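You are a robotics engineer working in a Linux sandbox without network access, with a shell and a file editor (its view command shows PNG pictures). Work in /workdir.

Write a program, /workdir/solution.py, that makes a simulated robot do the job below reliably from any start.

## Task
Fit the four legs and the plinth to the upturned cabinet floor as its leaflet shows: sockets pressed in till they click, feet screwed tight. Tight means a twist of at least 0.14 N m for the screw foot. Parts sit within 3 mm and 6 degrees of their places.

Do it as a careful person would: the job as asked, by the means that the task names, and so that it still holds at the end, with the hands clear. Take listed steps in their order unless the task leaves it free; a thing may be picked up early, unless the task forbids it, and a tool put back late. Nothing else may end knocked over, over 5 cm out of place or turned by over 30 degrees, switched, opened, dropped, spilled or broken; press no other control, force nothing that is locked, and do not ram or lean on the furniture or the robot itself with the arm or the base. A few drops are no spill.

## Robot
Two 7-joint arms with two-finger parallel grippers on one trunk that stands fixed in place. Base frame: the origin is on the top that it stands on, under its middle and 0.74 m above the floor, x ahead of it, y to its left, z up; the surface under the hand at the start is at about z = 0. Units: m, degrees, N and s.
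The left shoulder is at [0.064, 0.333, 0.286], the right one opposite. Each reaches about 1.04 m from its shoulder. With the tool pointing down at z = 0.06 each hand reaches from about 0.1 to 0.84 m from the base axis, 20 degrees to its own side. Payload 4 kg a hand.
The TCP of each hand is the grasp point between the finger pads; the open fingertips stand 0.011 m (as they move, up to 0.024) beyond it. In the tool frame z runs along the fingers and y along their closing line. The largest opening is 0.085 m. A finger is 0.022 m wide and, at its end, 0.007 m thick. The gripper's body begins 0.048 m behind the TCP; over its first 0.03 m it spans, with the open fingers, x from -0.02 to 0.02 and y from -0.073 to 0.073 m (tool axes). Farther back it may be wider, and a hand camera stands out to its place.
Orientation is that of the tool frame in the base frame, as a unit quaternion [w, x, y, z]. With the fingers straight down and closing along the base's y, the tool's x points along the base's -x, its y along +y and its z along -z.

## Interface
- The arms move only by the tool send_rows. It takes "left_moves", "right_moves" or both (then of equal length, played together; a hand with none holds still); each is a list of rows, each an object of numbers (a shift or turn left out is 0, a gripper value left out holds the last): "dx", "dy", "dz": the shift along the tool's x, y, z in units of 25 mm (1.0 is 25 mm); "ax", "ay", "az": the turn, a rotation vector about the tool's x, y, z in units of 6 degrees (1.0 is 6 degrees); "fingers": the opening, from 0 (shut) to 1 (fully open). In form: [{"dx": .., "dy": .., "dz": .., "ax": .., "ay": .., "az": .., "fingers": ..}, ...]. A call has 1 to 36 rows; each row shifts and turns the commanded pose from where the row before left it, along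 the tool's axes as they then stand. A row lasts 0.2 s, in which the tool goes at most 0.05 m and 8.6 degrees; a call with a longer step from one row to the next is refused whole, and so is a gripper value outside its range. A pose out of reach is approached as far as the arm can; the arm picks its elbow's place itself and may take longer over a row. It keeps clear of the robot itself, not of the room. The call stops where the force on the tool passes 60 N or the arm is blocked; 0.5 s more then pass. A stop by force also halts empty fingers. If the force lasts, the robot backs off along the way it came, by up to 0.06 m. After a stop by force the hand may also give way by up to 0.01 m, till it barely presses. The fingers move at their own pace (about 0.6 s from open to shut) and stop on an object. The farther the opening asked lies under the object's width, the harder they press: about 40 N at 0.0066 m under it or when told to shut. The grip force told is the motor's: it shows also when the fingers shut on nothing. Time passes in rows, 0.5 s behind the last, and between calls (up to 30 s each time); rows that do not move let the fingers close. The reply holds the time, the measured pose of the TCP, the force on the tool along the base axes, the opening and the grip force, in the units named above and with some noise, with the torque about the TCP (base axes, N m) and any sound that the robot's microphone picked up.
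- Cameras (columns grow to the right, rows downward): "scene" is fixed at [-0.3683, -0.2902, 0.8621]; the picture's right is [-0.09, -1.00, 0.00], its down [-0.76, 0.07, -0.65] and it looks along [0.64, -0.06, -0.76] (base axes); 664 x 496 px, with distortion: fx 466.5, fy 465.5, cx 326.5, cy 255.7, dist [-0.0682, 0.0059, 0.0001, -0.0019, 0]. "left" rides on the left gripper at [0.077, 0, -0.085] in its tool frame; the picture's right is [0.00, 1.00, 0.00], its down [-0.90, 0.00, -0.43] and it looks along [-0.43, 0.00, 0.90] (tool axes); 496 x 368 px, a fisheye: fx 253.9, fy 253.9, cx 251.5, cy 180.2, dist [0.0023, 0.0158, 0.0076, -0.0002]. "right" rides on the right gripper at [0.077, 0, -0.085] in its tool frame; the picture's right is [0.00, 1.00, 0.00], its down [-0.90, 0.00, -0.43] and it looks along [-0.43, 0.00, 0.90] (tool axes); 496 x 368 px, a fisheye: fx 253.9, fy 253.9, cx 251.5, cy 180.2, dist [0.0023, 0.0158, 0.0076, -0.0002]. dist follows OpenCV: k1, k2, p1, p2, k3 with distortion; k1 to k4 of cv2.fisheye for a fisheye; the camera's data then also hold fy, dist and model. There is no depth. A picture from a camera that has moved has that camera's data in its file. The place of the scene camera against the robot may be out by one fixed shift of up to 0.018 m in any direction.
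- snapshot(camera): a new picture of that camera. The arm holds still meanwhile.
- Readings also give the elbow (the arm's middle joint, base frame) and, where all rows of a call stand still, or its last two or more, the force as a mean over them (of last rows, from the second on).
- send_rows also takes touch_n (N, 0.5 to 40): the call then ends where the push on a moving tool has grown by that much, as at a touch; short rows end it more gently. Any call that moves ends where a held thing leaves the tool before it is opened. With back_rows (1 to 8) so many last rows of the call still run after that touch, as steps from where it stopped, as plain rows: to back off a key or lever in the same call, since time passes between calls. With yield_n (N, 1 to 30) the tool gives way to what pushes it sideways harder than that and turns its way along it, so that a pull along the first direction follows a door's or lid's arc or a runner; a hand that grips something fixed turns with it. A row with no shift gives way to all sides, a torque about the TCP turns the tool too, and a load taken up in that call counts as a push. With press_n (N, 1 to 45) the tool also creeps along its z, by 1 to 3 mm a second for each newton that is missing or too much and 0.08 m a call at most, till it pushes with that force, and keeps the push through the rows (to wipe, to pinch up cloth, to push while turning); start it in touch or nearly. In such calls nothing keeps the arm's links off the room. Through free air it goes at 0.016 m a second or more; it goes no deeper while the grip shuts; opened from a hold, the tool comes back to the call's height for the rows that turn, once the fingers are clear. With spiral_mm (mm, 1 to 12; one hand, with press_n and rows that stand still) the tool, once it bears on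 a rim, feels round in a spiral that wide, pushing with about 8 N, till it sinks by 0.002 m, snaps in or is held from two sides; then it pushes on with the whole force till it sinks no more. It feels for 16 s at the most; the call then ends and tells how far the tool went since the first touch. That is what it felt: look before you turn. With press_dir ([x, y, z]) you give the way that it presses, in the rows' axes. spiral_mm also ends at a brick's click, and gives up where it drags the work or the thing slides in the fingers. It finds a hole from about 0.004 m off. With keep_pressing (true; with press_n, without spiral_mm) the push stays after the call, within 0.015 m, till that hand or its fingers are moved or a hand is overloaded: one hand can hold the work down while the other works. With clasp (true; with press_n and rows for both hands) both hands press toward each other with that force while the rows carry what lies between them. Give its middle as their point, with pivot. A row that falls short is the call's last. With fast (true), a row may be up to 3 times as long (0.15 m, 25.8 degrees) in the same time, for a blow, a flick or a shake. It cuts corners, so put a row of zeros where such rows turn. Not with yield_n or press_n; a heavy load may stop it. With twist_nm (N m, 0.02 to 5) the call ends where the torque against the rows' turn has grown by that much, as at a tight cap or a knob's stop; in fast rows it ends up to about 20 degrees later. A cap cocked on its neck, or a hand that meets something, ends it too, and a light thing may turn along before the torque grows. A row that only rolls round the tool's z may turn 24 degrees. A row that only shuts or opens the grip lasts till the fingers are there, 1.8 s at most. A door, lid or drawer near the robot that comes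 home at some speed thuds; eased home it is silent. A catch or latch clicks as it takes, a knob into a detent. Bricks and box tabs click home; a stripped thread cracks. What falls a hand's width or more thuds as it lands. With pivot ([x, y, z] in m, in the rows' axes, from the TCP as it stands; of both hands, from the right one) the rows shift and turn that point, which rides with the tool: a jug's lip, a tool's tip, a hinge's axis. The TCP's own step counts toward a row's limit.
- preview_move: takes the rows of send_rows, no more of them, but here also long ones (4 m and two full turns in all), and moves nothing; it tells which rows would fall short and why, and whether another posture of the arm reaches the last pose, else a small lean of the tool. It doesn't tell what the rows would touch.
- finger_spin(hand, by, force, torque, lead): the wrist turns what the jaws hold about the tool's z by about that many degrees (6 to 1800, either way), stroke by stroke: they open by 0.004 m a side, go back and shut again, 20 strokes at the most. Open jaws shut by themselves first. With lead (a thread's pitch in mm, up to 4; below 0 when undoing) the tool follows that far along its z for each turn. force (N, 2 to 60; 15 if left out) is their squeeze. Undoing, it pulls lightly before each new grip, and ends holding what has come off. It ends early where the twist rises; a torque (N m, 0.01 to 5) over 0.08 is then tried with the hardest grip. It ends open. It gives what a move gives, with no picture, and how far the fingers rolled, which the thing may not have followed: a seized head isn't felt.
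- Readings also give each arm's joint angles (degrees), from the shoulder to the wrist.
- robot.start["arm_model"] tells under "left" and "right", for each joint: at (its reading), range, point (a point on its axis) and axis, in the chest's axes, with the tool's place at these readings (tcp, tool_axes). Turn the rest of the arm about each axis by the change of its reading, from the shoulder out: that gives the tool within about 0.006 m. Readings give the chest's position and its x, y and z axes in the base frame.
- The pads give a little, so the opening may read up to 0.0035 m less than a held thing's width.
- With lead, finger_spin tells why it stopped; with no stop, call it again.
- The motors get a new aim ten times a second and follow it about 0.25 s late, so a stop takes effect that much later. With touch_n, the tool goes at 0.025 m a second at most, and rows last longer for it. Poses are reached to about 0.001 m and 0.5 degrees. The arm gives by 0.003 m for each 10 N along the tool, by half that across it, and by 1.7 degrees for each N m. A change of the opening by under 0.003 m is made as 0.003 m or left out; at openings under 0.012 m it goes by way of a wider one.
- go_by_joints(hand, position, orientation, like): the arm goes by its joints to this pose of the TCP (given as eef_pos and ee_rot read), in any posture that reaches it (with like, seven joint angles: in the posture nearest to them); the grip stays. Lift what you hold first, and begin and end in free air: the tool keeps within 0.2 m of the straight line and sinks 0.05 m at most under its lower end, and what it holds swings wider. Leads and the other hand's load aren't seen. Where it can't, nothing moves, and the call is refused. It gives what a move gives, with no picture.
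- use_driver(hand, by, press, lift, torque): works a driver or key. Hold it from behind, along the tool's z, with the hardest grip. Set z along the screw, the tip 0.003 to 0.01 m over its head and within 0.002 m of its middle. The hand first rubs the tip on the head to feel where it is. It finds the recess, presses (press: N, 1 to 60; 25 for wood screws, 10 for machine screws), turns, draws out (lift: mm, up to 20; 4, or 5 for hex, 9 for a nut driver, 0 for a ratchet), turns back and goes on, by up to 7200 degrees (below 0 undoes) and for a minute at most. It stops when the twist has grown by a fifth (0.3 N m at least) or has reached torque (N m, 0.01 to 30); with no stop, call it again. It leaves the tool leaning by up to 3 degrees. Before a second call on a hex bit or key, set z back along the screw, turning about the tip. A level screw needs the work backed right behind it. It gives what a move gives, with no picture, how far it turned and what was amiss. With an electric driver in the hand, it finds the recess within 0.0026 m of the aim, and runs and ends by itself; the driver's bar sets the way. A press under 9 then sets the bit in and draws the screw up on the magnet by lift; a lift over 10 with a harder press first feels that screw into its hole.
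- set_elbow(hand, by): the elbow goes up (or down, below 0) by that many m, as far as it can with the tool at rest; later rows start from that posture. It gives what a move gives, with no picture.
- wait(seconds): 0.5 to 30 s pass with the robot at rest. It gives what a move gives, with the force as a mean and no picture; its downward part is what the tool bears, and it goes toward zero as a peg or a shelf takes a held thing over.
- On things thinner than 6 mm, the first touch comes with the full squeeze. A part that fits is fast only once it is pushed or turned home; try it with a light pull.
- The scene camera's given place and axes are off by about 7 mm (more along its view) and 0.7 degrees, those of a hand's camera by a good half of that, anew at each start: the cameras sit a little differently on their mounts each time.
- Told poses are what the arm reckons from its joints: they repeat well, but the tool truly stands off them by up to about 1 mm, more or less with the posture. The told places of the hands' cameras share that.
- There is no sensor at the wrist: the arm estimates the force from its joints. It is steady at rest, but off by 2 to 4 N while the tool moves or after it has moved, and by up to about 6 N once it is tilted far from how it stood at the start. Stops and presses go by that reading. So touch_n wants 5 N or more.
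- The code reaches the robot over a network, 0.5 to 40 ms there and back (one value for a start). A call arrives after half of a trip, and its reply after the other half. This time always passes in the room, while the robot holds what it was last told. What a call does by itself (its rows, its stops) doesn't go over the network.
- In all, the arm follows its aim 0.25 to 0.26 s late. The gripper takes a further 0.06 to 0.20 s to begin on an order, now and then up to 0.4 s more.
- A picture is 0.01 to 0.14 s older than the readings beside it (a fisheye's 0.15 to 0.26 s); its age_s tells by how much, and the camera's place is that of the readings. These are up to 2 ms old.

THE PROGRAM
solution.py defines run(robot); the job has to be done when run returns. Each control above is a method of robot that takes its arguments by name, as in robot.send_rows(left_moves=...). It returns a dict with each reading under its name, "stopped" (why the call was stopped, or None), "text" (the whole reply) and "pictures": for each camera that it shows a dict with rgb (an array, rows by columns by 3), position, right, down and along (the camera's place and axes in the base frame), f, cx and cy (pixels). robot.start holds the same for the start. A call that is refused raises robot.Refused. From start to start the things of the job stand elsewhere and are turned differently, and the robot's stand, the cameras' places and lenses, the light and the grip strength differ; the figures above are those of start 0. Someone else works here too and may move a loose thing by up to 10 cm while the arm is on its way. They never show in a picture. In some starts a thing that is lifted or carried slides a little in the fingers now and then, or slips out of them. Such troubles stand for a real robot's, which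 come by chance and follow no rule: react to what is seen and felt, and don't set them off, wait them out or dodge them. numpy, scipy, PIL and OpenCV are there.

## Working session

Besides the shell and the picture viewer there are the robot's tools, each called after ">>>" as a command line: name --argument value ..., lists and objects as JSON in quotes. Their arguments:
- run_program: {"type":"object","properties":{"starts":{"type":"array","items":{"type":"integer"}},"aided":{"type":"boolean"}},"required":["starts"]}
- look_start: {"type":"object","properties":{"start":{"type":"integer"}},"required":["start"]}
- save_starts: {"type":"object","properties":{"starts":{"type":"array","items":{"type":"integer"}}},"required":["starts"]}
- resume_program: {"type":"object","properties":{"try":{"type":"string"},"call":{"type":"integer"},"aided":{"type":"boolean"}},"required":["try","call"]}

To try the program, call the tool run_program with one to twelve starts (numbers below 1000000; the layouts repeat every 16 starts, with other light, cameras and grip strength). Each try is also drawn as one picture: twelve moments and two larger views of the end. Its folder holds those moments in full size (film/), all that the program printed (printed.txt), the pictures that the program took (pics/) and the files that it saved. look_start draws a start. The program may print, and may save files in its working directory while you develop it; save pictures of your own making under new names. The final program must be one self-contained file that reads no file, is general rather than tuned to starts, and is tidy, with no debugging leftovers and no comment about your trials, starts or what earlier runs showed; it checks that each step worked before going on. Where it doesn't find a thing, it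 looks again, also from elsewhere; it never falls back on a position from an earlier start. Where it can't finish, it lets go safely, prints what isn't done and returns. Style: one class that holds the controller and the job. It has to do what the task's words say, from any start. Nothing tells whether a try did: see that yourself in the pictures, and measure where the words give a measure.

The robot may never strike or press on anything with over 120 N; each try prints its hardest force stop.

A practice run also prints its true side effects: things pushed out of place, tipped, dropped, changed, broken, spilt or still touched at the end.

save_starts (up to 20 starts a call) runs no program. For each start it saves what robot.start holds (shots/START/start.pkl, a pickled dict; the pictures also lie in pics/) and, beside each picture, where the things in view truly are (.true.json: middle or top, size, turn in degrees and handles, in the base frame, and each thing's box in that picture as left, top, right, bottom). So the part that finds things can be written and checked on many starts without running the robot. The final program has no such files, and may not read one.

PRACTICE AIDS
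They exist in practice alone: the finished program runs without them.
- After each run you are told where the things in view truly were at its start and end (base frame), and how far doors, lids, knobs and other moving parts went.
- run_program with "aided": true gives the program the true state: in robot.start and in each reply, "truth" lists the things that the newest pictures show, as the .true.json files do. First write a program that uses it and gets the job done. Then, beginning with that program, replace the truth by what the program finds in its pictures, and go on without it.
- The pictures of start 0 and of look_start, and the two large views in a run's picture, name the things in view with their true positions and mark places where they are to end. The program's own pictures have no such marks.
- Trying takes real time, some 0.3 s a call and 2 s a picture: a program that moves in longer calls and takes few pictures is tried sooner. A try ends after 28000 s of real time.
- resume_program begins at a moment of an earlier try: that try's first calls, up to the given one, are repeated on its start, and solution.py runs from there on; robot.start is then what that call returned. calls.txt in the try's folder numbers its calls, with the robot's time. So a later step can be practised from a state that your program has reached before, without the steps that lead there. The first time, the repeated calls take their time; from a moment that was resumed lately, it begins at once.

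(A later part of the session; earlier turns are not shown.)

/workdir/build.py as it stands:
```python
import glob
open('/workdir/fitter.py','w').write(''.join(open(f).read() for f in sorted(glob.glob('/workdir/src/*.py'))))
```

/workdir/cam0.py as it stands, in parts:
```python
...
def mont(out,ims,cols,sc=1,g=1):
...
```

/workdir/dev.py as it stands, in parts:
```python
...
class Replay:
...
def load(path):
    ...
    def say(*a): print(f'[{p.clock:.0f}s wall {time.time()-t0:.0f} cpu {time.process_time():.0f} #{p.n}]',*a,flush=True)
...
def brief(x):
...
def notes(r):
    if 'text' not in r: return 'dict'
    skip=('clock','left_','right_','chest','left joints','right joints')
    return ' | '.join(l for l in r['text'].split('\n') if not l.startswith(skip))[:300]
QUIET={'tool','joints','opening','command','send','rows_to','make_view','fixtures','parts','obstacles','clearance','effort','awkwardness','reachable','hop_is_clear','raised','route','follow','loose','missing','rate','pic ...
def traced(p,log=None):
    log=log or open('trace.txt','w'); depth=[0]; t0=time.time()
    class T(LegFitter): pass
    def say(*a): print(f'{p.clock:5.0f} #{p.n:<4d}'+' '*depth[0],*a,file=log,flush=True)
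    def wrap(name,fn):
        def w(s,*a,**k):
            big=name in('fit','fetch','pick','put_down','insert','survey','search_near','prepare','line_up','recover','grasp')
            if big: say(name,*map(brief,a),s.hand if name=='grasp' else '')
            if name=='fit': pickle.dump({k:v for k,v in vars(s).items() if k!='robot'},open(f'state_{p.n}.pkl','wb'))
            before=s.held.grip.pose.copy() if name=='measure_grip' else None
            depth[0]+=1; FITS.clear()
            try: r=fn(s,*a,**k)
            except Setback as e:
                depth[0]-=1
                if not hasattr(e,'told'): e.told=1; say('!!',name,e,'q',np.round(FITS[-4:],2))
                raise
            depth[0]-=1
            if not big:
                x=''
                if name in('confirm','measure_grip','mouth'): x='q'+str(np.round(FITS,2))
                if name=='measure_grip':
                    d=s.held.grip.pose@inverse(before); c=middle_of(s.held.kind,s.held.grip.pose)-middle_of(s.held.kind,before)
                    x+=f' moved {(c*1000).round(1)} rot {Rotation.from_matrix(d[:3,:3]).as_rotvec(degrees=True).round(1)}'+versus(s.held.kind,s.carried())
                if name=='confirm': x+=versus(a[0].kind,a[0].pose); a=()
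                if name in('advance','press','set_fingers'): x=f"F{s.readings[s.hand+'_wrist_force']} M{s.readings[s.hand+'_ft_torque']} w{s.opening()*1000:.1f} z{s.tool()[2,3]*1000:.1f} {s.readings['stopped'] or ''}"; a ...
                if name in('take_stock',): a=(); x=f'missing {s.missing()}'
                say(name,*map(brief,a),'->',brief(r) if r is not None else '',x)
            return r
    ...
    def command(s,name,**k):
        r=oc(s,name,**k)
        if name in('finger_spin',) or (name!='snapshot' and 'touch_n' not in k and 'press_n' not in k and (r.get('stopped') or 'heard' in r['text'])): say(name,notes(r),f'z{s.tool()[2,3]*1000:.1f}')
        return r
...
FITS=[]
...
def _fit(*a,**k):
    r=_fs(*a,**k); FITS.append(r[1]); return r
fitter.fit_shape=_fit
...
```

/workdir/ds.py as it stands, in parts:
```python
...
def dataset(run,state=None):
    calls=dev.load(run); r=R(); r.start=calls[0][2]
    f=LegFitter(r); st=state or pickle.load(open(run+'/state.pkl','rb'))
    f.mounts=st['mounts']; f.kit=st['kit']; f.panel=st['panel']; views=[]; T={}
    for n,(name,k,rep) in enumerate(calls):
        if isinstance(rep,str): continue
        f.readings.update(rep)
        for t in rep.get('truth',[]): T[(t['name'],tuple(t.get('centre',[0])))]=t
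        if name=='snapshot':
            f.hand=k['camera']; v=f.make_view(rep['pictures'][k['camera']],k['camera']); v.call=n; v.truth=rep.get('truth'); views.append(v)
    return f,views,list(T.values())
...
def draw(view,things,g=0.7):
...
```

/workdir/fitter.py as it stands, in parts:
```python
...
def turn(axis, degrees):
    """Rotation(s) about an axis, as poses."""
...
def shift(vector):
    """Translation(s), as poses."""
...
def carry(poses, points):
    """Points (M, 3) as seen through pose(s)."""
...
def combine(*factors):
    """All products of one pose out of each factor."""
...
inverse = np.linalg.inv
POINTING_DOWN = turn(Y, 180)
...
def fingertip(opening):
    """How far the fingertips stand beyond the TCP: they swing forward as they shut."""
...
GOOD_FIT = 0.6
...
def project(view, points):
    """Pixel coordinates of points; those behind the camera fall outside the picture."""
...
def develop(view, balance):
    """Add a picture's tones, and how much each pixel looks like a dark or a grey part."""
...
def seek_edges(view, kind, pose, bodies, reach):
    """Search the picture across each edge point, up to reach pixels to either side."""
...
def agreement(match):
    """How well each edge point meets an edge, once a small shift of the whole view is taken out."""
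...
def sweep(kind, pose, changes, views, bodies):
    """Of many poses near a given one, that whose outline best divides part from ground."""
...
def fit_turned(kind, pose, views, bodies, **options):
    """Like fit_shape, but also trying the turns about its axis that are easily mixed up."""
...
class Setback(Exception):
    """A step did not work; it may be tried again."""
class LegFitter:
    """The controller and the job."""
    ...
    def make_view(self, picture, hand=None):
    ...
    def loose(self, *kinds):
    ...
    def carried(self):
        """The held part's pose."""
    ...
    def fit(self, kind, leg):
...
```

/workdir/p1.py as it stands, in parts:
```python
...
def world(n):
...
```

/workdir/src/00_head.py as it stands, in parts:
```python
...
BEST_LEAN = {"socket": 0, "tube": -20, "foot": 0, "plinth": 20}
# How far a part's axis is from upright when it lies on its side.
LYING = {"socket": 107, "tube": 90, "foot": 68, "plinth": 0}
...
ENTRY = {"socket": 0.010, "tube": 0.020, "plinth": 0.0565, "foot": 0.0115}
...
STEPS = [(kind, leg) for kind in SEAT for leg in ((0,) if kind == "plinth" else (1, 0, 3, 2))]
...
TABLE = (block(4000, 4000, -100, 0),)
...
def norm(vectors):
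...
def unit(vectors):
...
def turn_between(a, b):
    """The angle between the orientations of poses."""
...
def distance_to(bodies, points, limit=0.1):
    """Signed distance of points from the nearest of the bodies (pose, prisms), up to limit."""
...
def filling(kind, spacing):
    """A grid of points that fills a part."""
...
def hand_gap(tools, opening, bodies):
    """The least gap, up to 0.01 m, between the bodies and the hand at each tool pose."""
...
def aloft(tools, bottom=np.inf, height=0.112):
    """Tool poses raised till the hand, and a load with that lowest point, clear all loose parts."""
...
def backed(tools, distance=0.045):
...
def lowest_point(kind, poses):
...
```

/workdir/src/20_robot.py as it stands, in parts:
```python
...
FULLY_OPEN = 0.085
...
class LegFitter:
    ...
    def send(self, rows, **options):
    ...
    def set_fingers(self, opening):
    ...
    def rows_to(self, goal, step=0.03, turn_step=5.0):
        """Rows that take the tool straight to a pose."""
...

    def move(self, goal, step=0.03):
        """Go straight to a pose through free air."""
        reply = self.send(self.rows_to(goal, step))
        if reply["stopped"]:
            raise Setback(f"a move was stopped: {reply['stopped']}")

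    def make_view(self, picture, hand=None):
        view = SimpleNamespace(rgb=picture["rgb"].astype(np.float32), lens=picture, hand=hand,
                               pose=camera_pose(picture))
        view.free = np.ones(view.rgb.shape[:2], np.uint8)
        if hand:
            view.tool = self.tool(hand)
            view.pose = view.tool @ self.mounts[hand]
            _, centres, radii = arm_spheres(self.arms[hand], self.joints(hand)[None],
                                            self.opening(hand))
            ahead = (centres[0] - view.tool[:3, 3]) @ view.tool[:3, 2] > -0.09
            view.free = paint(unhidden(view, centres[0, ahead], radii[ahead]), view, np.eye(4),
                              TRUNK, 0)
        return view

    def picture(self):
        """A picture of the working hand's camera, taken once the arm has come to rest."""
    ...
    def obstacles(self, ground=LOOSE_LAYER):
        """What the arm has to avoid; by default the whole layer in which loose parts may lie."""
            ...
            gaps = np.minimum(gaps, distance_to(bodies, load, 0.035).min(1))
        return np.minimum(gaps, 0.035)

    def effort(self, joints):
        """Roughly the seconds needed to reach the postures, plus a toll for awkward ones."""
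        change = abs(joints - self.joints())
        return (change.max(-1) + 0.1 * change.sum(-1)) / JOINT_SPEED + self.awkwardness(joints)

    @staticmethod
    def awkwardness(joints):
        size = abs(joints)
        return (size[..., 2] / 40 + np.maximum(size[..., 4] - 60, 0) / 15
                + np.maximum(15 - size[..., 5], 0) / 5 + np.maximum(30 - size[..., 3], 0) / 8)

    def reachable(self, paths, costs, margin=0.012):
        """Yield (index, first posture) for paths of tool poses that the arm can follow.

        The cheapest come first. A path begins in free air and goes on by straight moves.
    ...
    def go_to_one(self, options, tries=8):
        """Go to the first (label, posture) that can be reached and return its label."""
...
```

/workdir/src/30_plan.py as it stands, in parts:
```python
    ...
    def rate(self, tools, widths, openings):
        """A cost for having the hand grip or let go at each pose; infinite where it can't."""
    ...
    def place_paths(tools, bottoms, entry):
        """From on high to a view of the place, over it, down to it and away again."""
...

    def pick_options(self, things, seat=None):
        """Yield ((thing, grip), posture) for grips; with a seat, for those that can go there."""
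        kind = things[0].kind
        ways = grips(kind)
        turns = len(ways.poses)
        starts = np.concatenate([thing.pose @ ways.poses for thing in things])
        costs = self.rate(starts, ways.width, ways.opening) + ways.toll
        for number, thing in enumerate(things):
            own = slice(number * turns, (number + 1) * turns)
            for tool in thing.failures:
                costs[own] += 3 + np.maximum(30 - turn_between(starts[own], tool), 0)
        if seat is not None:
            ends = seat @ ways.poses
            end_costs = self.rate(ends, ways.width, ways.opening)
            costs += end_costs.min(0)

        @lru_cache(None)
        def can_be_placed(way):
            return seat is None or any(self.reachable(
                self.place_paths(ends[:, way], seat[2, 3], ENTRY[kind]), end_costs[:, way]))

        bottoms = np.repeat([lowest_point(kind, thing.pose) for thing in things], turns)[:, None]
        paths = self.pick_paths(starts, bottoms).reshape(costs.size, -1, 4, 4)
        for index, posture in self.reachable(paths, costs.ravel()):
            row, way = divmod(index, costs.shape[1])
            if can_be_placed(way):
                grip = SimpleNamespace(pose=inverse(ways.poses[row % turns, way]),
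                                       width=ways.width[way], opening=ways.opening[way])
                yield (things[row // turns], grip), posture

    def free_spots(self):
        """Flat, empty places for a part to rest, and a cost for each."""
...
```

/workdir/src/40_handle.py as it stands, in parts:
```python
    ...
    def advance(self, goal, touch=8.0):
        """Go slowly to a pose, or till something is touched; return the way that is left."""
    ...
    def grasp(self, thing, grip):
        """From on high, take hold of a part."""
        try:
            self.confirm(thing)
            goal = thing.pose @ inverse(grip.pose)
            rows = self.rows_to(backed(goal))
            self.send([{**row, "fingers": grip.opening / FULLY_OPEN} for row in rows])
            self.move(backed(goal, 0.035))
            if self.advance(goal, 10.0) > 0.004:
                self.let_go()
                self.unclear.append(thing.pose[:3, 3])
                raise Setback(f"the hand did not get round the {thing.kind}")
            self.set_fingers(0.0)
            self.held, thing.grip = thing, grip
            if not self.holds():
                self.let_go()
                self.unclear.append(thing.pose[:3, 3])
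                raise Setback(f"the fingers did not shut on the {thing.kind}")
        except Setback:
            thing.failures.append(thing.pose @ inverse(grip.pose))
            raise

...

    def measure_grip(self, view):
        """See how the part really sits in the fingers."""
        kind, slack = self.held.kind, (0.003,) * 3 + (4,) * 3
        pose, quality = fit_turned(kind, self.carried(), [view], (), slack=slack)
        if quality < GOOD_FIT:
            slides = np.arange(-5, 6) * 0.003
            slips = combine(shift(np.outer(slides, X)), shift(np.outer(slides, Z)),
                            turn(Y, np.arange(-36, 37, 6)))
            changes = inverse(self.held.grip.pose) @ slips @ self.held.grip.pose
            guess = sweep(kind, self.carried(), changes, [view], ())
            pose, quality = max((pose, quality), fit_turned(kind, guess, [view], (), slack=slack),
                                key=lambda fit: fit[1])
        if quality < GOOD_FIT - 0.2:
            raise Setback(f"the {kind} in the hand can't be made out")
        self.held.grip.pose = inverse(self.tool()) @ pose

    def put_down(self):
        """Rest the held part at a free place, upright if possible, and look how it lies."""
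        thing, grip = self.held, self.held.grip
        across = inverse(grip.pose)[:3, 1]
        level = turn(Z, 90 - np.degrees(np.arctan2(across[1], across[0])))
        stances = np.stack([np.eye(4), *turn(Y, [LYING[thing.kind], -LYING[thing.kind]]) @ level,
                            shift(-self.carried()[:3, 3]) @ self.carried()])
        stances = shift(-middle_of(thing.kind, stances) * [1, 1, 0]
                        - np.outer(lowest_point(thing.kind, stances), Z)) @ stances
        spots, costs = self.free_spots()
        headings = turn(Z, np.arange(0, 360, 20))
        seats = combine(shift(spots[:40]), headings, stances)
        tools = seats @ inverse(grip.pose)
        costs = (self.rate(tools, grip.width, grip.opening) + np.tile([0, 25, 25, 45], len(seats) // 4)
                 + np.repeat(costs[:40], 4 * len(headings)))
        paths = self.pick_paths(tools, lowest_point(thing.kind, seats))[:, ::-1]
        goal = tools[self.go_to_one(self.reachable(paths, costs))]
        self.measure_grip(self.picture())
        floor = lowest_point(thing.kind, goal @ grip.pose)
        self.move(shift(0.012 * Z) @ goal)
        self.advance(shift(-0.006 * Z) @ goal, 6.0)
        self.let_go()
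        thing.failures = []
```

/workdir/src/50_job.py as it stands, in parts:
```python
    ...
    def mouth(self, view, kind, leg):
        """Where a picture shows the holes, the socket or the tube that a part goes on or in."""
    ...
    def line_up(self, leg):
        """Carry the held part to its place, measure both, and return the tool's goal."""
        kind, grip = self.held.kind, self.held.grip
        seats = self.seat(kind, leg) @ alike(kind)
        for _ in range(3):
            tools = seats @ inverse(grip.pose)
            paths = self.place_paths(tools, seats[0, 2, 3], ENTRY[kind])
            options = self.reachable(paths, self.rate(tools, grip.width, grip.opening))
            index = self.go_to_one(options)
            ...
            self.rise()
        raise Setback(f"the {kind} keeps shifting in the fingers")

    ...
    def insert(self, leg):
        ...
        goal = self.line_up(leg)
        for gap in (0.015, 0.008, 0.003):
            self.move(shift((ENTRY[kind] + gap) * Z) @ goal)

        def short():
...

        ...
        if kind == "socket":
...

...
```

```bash
cd /workdir && cat runs/012_start0/trace.txt | cut -c1-260 | head -120
```

```text
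    0 #0    prepare 
    2 #2     locate_kit ->  
    5 #3      park ->  
    5 #3     use left ->  
   29 #21    calibrate_camera -> [view,view,view,view..] 
   34 #23     park ->  
   34 #23    use right ->  
   60 #41    calibrate_camera -> [view,view,view,view..] 
   60 #41    survey [view,view,view,view..] 
   72 #50     look_round [0.4382, -0.5804, 0.03] -> [view,view,view] 
   85 #59     look_round [0.6432, -0.715, 0.03] -> [view,view,view] 
   98 #68     look_round [0.1697, -0.3822, 0.03] -> [view,view,view] 
  110 #77     look_round [0.1983, -0.0569, 0.03] -> [view,view,view] 
  128 #89     look_round [0.0143, -0.1841, 0.03] -> [view,view,view] 
  128 #89      add plinth <[514.3, -250.2, 9.2] tilt0.1 yaw-45.0> ->  
  128 #89      add foot <[587.0, -523.6, 11.1] tilt0.1 yaw-42.1> ->  
  128 #89      add foot <[298.9, -63.9, 8.6] tilt0.3 yaw-45.4> ->  
  128 #89      add tube <[86.3, 47.7, -0.0] tilt0.5 yaw-22.6> ->  
  128 #89      add socket <[-28.0, -145.3, 0.4] tilt0.7 yaw53.1> ->  
  128 #89      add socket <[455.1, -644.0, -0.4] tilt0.1 yaw109.9> ->  
  128 #89      add tube <[549.1, -719.8, 0.2] tilt0.1 yaw-45.7> ->  
  128 #89      add foot <[140.2, -267.1, 0.3] tilt0.1 yaw-46.8> ->  
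  128 #89      add tube <[648.6, -698.7, 9.2] tilt0.2 yaw28.6> ->  
  128 #89      add socket <[108.1, -115.1, 12.8] tilt3.6 yaw95.3> ->  
  128 #89      add tube <[207.4, -192.5, 9.7] tilt0.5 yaw-52.2> ->  
  128 #89      add foot <[664.8, -608.5, 14.5] tilt44.1 yaw-44.2> ->  
  128 #89     take_stock -> [[0.6121, -0.754, 0.03]] missing ['socket']
  171 #104    look_round [0.6121, -0.754, 0.03] 4 0.22 -> [view,view,view,view] 
  171 #104     add socket <[613.4, -757.2, -0.5] tilt0.5 yaw18.8> ->  
  171 #104    take_stock -> [] missing []
  171 #104  fit socket 1 
  171 #104   fetch socket 1 
  171 #104    pick [socket<[-28.0, -145.3, 0.4] tilt0.7 yaw53.1>,socket<[455.1, -644.0, -0.4] tilt0.1 yaw109.9>,socket<[108.1, -115.1, 12.8] tilt3.6 yaw95.3>,socket<[613.4, -757.2, -0.5] tilt0.5 yaw18.8>] <[290.0, -283.3, 17.0] tilt0.0 yaw-45.1> 
  171 #104     use right ->  
  176 #105     grasp socket<[613.4, -757.2, -0.5] tilt0.5 yaw18.8> grip(lean 10 h43 o53) right
  177 #107      confirm ->  q[0.84] err[-0.7 -0.4 -1. ] tilt 0.3/0 yaw 0.0
  180 #110      advance 10 -> 0.0009634 F[-1.0, -1.5, -0.8] M[0.03, -0.16, 0.17] w53.1 z41.4 
  182 #111      set_fingers 0 ->  F[-1.7, -1.1, 2.7] M[0.07, -0.1, 0.09] w36.0 z42.8 
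  184 #113   insert 1 
  184 #113    line_up 1 
  192 #117     measure_grip view ->  q[0.64 0.27] moved [ 0.   0.4 -0. ] rot [-0.  -0.1 -0.4] err[ 1.  -0.4 -0.7] tilt 0.1/1 yaw 0.5
  192 #117     mouth view socket 1 -> [0.2904, -0.2828, 0.027] q[]
  195 #121    advance -> 0.006405 F[0.9, -1.6, -4.0] M[-0.01, 0.05, 0.27] w36.0 z65.4 stopped in row 3 (right hand): the force on the tool changed by as much as was asked; the commanded pose now lies on the row's line, as far along as the tool got
  198 #122    press 45 2 -> heard: snap F[-3.1, -4.1, 44.4] M[0.05, 0.51, 0.32] w36.0 z59.0 
  199 #123     set_fingers 0.0533 ->  F[0.0, -1.4, 2.0] M[-0.04, 0.13, 0.07] w53.1 z59.0 
  202 #125    let_go ->  
  202 #125  fit socket 0 
  202 #125   fetch socket 0 
  202 #125    pick [socket<[-28.0, -145.3, 0.4] tilt0.7 yaw53.1>,socket<[455.1, -644.0, -0.4] tilt0.1 yaw109.9>,socket<[108.1, -115.1, 12.8] tilt3.6 yaw95.3>] <[480.8, -474.4, 17.0] tilt0.0 yaw-45.1> 
  202 #125     use right ->  
  203 #126     set_fingers 0.085 ->  F[0.0, -1.4, -0.8] M[-0.02, 0.05, -0.21] w85.0 z137.1 
  206 #127     grasp socket<[455.1, -644.0, -0.4] tilt0.1 yaw109.9> grip(lean -0 h40 o53) right
  207 #129      confirm ->  q[0.82] err[ 0.5  0.1 -0.9] tilt 0.2/0 yaw 0.2
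  210 #132      advance 10 -> 0.0007404 F[-0.5, -1.9, -0.4] M[-0.03, 0.03, 0.17] w53.1 z39.5 
  212 #133      set_fingers 0 ->  F[-0.6, -1.9, -0.6] M[-0.03, 0.0, 0.17] w36.0 z39.7 
  214 #135   insert 0 
  214 #135    line_up 0 
  219 #139     measure_grip view ->  q[0.64 0.28] moved [-0.   0.7 -0.3] rot [-1.   0.7 -0.8] err[ 0.6  0.5 -0.1] tilt 1.0/1 yaw 0.8
  219 #139     mouth view socket 0 -> [0.481, -0.4735, 0.027] q[]
  223 #143    advance -> 0.006805 F[-0.1, -0.6, -1.7] M[-0.17, 0.0, 0.36] w36.0 z62.7 stopped in row 3 (right hand): the force on the tool changed by as much as was asked; the commanded pose now lies on the row's line, as far along as the tool got
  226 #144    press 45 2 -> heard: snap F[-12.8, 1.2, 43.0] M[-0.08, 0.02, 0.47] w36.0 z56.1 
  228 #145     set_fingers 0.0533 ->  F[-0.6, -0.3, 0.8] M[-0.18, 0.05, 0.11] w53.5 z56.1 
  230 #147    let_go ->  
  230 #147  fit socket 3 
  230 #147   fetch socket 3 
  230 #147    pick [socket<[-28.0, -145.3, 0.4] tilt0.7 yaw53.1>,socket<[108.1, -115.1, 12.8] tilt3.6 yaw95.3>] <[371.4, -202.1, 17.0] tilt0.0 yaw-45.1> 
  230 #147     use right ->  
  232 #148     set_fingers 0.085 ->  F[-0.4, -0.2, 0.8] M[-0.14, 0.07, -0.07] w85.0 z136.5 
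  234 #149     grasp socket<[108.1, -115.1, 12.8] tilt3.6 yaw95.3> grip(lean 20 h42 o53) right
  235 #151      confirm ->  q[0.76] err[0.  0.5 0.4] tilt 3.9/4 yaw 0.7
  239 #154      advance 10 -> 0.001551 F[-0.3, -1.5, 0.4] M[0.17, -0.03, 0.15] w53.1 z54.5 
  241 #155      set_fingers 0 ->  F[0.0, -1.7, -0.3] M[0.07, 0.04, 0.11] w36.0 z54.9 
  243 #157   insert 3 
  243 #157    line_up 3 
  248 #159     send_rows stops so far: 1, the hardest at 65 N | stopped in row 3 (right hand): the force on the tool passed its limit at 65 N (the readings are from after the stop); the commanded pose is now the measured one z113.6
  248 #159    !! line_up a move was stopped: stopped in row 3 (right hand): the force on the tool passed its limit at 65 N (the readings are from after the stop); the commanded pose is now the measured one q []
  248 #159   recover 
  249 #160   insert 3 
  249 #160    line_up 3 
  251 #162     send_rows stops so far: 2, the hardest at 69 N | stopped in row 3 (right hand): the force on the tool passed its limit at 69 N (the readings are from after the stop); the commanded pose is now the measured one z113.0
  251 #162    !! line_up a move was stopped: stopped in row 3 (right hand): the force on the tool passed its limit at 69 N (the readings are from after the stop); the commanded pose is now the measured one q []
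  251 #162   recover 
  252 #163   insert 3 
  252 #163    line_up 3 
  255 #167     !! measure_grip the socket in the hand can't be made out q [0.25 0.14 0.29 0.13]
  255 #167   recover 
  257 #168   put_down 
  262 #171    !! measure_grip the socket in the hand can't be made out q [0.26 0.19 0.31 0.21]
  262 #171   recover 
  262 #172   insert 3 
  262 #172    line_up 3 
  268 #176     !! measure_grip the socket in the hand can't be made out q [0.26 0.12 0.32 0.16]
  268 #176   recover 
  270 #177   insert 3 
  270 #177    line_up 3 
  272 #180     !! measure_grip the socket in the hand can't be made out q [0.26 0.1  0.33 0.37]
  272 #180   recover 
  273 #181   put_down 
  278 #184    !! measure_grip the socket in the hand can't be made out q [0.29 0.21 0.35 0.23]
  278 #184   recover 
  279 #185   insert 3 
  279 #185    line_up 3 
  285 #189     !! measure_grip the socket in the hand can't be made out q [0.28 0.13 0.32 0.33]
  285 #189   recover 
  286 #190  !! fit a socket could not be fitted q []
  290 #191  park ->  
  290 #191  END wall 621 cpu 27
```

```bash
cd /workdir && cat > see.py <<'E'
"""see.py RUN CALL...: replay a run and draw the pictures of those snapshot calls with the model after the next fits."""
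from ds import *
import sys,os
from cam0 import mont
run='runs/'+sys.argv[1]; want=[int(a) for a in sys.argv[2:] if a.isdigit()]; zoom='z' in sys.argv[2:]
calls=dev.load(run)
sts=sorted(int(s.split('_')[-1][:-4]) for s in glob.glob(run+'/state_*.pkl'))
ims=[]
for n in want:
    st=pickle.load(open(run+f'/state_{max([s for s in sts if s<=n] or sts[:1])}.pkl','rb'))
    f=LegFitter.__new__(LegFitter); vars(f).update(st)
    for nm,k,r in calls[:n+1]:
        if not isinstance(r,str): f.readings.update(r)
    nm,k,r=calls[n]; assert nm=='snapshot',nm; f.hand=k['camera']
    v=develop(f.make_view(r['pictures'][f.hand],f.hand),f.balances[f.hand])
    fits=[]
    if os.path.exists(run+'/fits.pkl'): fits=[(k,P) for c,k,P,q in dev.load(run+'/fits.pkl') if c==n]
    im=draw(v,fits,.6)
    if zoom: im=im[250:1000,350:1150]
    cv2.putText(im,str(n),(10,50),0,1.6,(255,0,0),3); ims.append(im)
mont('v/a.png',ims,min(len(ims),3 if zoom else 2),.65 if zoom else .55)
E
python3 - <<'E'
p='/workdir/dev.py'; s=open(p).read()
s=s.replace("    class T(LegFitter): pass\n","    class T(LegFitter): pass\n    fl=open('fits.pkl','wb')\n    def keep(kind,P,q=0): pickle.dump((p.n,kind,P,q),fl); fl.flush()\n")
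s=s.replace("                if name=='confirm': x+=","                if name in('measure_grip',): keep(s.held.kind,s.carried())\n                if name=='confirm': keep(a[0].kind,a[0].pose)\n                if name=='mouth' and LAST and a[1]!='socket': keep(*LAST)\n                if name=='confirm': x+=")
s=s.replace("FITS=[]\n","FITS=[]; LAST=[]\n").replace("FITS.append(r[1]); return r","FITS.append(r[1]); LAST[:]=a[0],r[0]; return r")
s=s.replace("'go_to_one','rise',","'go_to_one','rise','add','use','place_options','forget','look_round',")
s=s.replace("if big: say(name,*map(brief,a),","if big: say(name,*map(brief,a if name not in('pick','survey') else ()),")
s=s.replace("""{s.readings['stopped'] or ''}\"""","""{(s.readings['stopped'] or '').split(': ')[-1][:45]}\"""")
s=s.replace("return ' | '.join(l for l in r['text'].split('\\n') if not l.startswith(skip))[:300]","return ' | '.join(l for l in r['text'].split('\\n') if not l.startswith(skip))[:200]")
open(p,'w').write(s)
E
python3 see.py 012_start0 117 139 167
```

```text
(no output)
```

View /workdir/v/a.png

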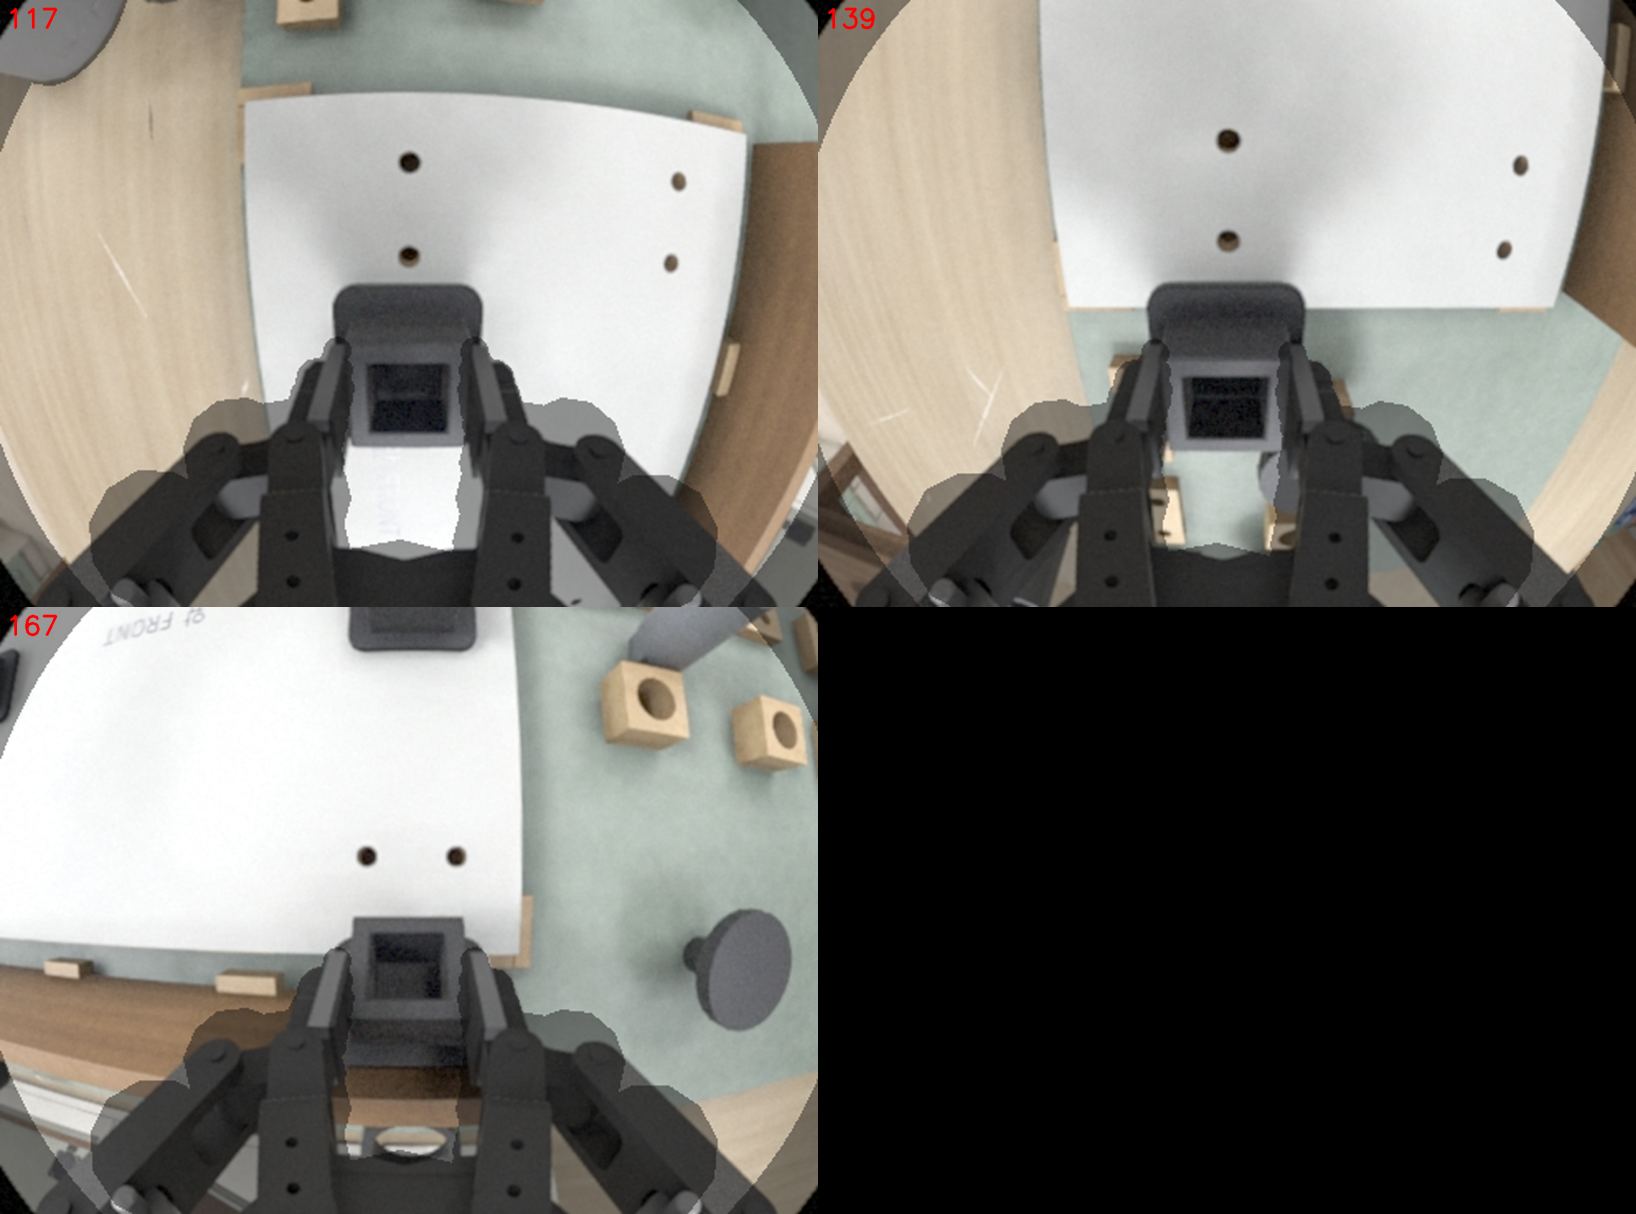

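```bash
cd /workdir && python3 - <<'E'
p='src/40_handle.py'; s=open(p).read()
old=s[s.index("    def measure_grip"):s.index("    def put_down")]
new='''    def measure_grip(self, view):
        """See how the part really sits in the fingers; it may have slid or swung in them."""
        kind, grip, slack = self.held.kind, self.held.grip.pose, (0.003,) * 3 + (4,) * 3
        fits = [fit_turned(kind, view.tool @ grip, [view], (), slack=slack)]
        slides = combine(*(shift(np.outer(np.arange(-6, 7), 0.003 * axis)) for axis in (X, Z)))
        for swing in (0, -10, 10, -20, 20, -30, 30, -45, 45, -60, 60):
            if fits[-1][1] > GOOD_FIT - 0.05:
                break
            swung = turn(Y, swing) @ grip
            guess = sweep(kind, view.tool @ swung, inverse(swung) @ slides @ swung, [view], ())
            fits.append(fit_turned(kind, guess, [view], (), slack=slack, reaches=(9, 6, 4, 2.5, 2)))
        pose, quality = max(fits, key=lambda fit: fit[1])
        if quality < GOOD_FIT - 0.2:
            raise Setback(f"the {kind} in the hand can't be made out")
        self.held.grip.pose = inverse(view.tool) @ pose

'''
s=s.replace(old,new); open(p,'w').write(s)
E
python3 build.py; cat > t12.py <<'E'
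from ds import *
from cam0 import mont
run='runs/012_start0'; calls=dev.load(run); ims=[]
for n,lean in ((117,10),(139,0),(167,20),(171,20)):
    st=pickle.load(open(run+'/state_147.pkl','rb')); f=LegFitter.__new__(LegFitter); vars(f).update(st)
    for nm,k,r in calls[:n+1]:
        if not isinstance(r,str): f.readings.update(r)
    v=develop(f.make_view(r['pictures']['right'],'right'),f.balances['right'])
    G=shift(.031*Z)@turn(Z,90 if n>150 else 0)@POINTING_DOWN@turn(Y,lean)@shift(((.011 if lean else .014)-fingertip(.0353))*Z)
    f.held=SimpleNamespace(kind='socket',grip=SimpleNamespace(pose=inverse(G))); dev.FITS.clear()
    try: f.measure_grip(v)
    except Setback as e: print(e)
    print(np.round(dev.FITS,2)); B=f.carried()
    m=seek_edges(v,'socket',B,[],2); a=agreement(m); im=draw(v,[],.5)
    for p,aa in zip(project(v,carry(B,m.points)),a): cv2.circle(im,tuple(int(x) for x in np.round((p+.5)*3-.5)),2,(int(255*(1-aa)),int(255*aa),0),-1)
    ims.append(im[480:900,530:950])
mont('v/a.png',ims,4,1)
E
python3 t12.py
```

```text
[0.64 0.28]
[0.64 0.28]
[0.25 0.12 0.29 0.13 0.29 0.31 0.27 0.22 0.36 0.46 0.27 0.16 0.39 0.46
 0.26 0.15 0.77 0.55]
[0.25 0.19 0.3  0.16 0.5  0.08 0.32 0.21 0.4  0.35 0.31 0.23 0.4  0.33
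 0.3  0.18 0.67 0.45]
```

View /workdir/v/a.png

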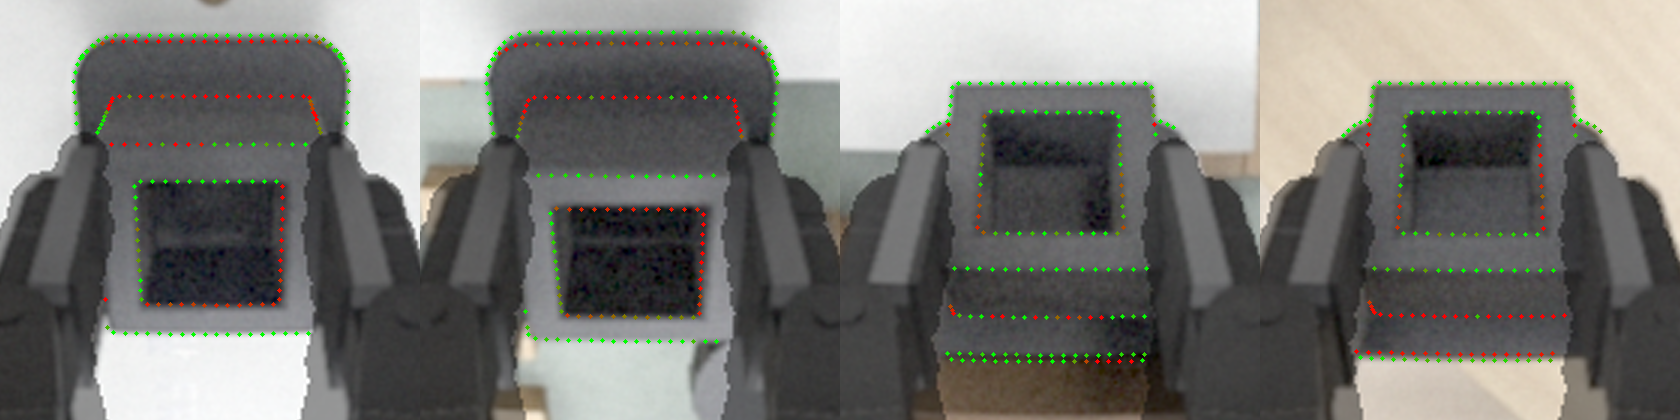

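```bash
cd /workdir && python3 - <<'E'
p='src/30_plan.py'; s=open(p).read()
old=s[s.index("    @staticmethod\n    def place_paths"):s.index("    def pick_options")]
new='''    def place_options(self, kind, tools, seat, costs, width):
        """Yield (path, posture): from on high to a view of the seat, over it, down, and away."""
        tools, costs = tools[np.isfinite(costs)], costs[np.isfinite(costs)]
        swings, distances, lifts, tolls = np.transpose(HOVERS)
        away = -unit(tools[:, :3, 0] * [1, 1, 0]) @ turn(Z, swings)[:, :3, :3]
        offsets = away * distances[:, None, None] + lifts[:, None, None] * Z
        rise = (ENTRY[kind] + 0.015) * Z
        moves = shift(rise + offsets * np.linspace(0.25, 1, 4)[:, None, None, None])
        bodies = self.obstacles(TABLE)
        gaps = np.minimum(hand_gap(moves @ tools, width + 0.004, bodies),
                          distance_to(bodies, carry(moves @ seat, filling(kind, 0.008)), 0.01).min(-1))
        costs = np.where(gaps.min(0) > 0.007, costs + tolls[:, None], np.inf)
        beside = moves[-1] @ tools
        paths = np.stack(np.broadcast_arrays(
            aloft(beside, seat[2, 3] + rise[2] + lifts[:, None]), beside, shift(rise) @ tools, tools,
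            backed(tools), aloft(backed(tools))), -3).reshape(costs.size, 6, 4, 4)
        for index, posture in self.reachable(paths, costs.ravel()):
            yield paths[index], posture

'''
s=s.replace(old,new)
s=s.replace('''            return seat is None or any(self.reachable(
                self.place_paths(ends[:, way], seat[2, 3], ENTRY[kind]), end_costs[:, way]))''','''            return seat is None or any(self.place_options(kind, ends[:, way], seat,
                                                          end_costs[:, way], ways.width[way]))''')
open(p,'w').write(s)

p='src/00_head.py'; s=open(p).read()
s=s.replace('''# How far a part's axis is''','''# Where a part is held while its place is looked at: direction, distance and height; a toll.
HOVERS = ((0, 0.05, 0, 0), (35, 0.055, 0, 3), (-35, 0.055, 0, 3), (0, 0.035, 0.025, 5),
          (0, 0.035, 0.06, 9))
# How far a part's axis is''')
open(p,'w').write(s)

p='src/20_robot.py'; s=open(p).read()
old=s[s.index("    def move(self"):s.index("    def make_view")]
new='''    def move(self, goal, step=0.03, **options):
        """Go straight to a pose through free air."""
        reply = self.send(self.rows_to(goal, step), **options)
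        if reply["stopped"]:
            raise Setback(f"a move was stopped: {reply['stopped']}")

    def creep(self, goal):
        """The same among the parts, where a touch ends the move."""
        self.move(goal, 0.005, touch_n=12.0)

'''
s=s.replace(old,new); open(p,'w').write(s)

p='src/40_handle.py'; s=open(p).read()
s=s.replace('''            rows = self.rows_to(backed(goal))
            self.send([{**row, "fingers": grip.opening / FULLY_OPEN} for row in rows])
            self.move(backed(goal, 0.035))
''','''            self.set_fingers(grip.opening)
            self.creep(backed(goal))
''')
s=s.replace('''        self.measure_grip(self.picture())
        floor = lowest_point(thing.kind, goal @ grip.pose)
        self.move(shift(0.012 * Z) @ goal)
        self.advance(shift(-0.006 * Z) @ goal, 6.0)
''','''        self.advance(shift(-0.015 * Z) @ goal, 6.0)
''')
open(p,'w').write(s)

p='src/50_job.py'; s=open(p).read()
old=s[s.index("            paths = self.place_paths(tools"):s.index("        raise Setback(f\"the {kind} keeps")]
new='''            costs = self.rate(tools, grip.width, grip.opening)
            path = self.go_to_one(self.place_options(kind, tools, seats[0], costs, grip.width))
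            self.creep(path[1])
            view = self.picture()
            self.measure_grip(view)
            goal = min(seats @ inverse(grip.pose), key=lambda pose: turn_between(pose, path[3]))
            if turn_between(goal, path[3]) < 8 and norm((goal - path[3])[:3, 3]) < 0.008:
                return shift((self.mouth(view, kind, leg) - seats[0, :3, 3]) * [1, 1, 0]) @ goal
            self.rise()
'''
s=s.replace(old,new)
s=s.replace('''        for gap in (0.015, 0.008, 0.003):
            self.move(shift((ENTRY[kind] + gap) * Z) @ goal)
''','''        for gap in (0.015, 0.008, 0.003):
            self.creep(shift((ENTRY[kind] + gap) * Z) @ goal)
''')
open(p,'w').write(s)
E
sed -i "s/'move','picture'/'move','creep','picture'/" dev.py; python3 build.py; python3 - <<'E'
from p1 import *
f=world(0); t0=time.time()
for kind,leg in STEPS:
    seat=f.seat(kind,leg); o=next(f.pick_options(f.loose(kind),seat),None); (t,g),q=o; t.leg=leg; t.pose=seat
    print(kind,leg,dev.brief(g),end='; ')
print(time.time()-t0); print(len(f.free_spots()[0]),f.free_spots()[0][:3])
E
```

```text
socket 1 grip(lean 10 h43 o53); socket 0 grip(lean -0 h40 o53); socket 3 grip(lean 10 h43 o53); socket 2 grip(lean -20 h42 o53); tube 1 grip(lean -20 h69 o50); tube 0 grip(lean -20 h69 o50); tube 3 grip(lean -20 h69 o50); tube 2 grip(lean -20 h69 o50); plinth 0 grip(lean 10 h68 o38); foot 1 grip(lean -0 h48 o72); foot 0 grip(lean -0 h48 o72); foot 3 grip(lean -40 h47 o72); foot 2 grip(lean -30 h47 o72); 11.47869873046875
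168 [[ 3.11013021e-01 -6.65180761e-01  5.16437127e-06]
 [ 3.32243865e-01 -6.43985212e-01  5.16437127e-06]
 [ 3.53474708e-01 -6.22789664e-01  5.16437127e-06]]
```

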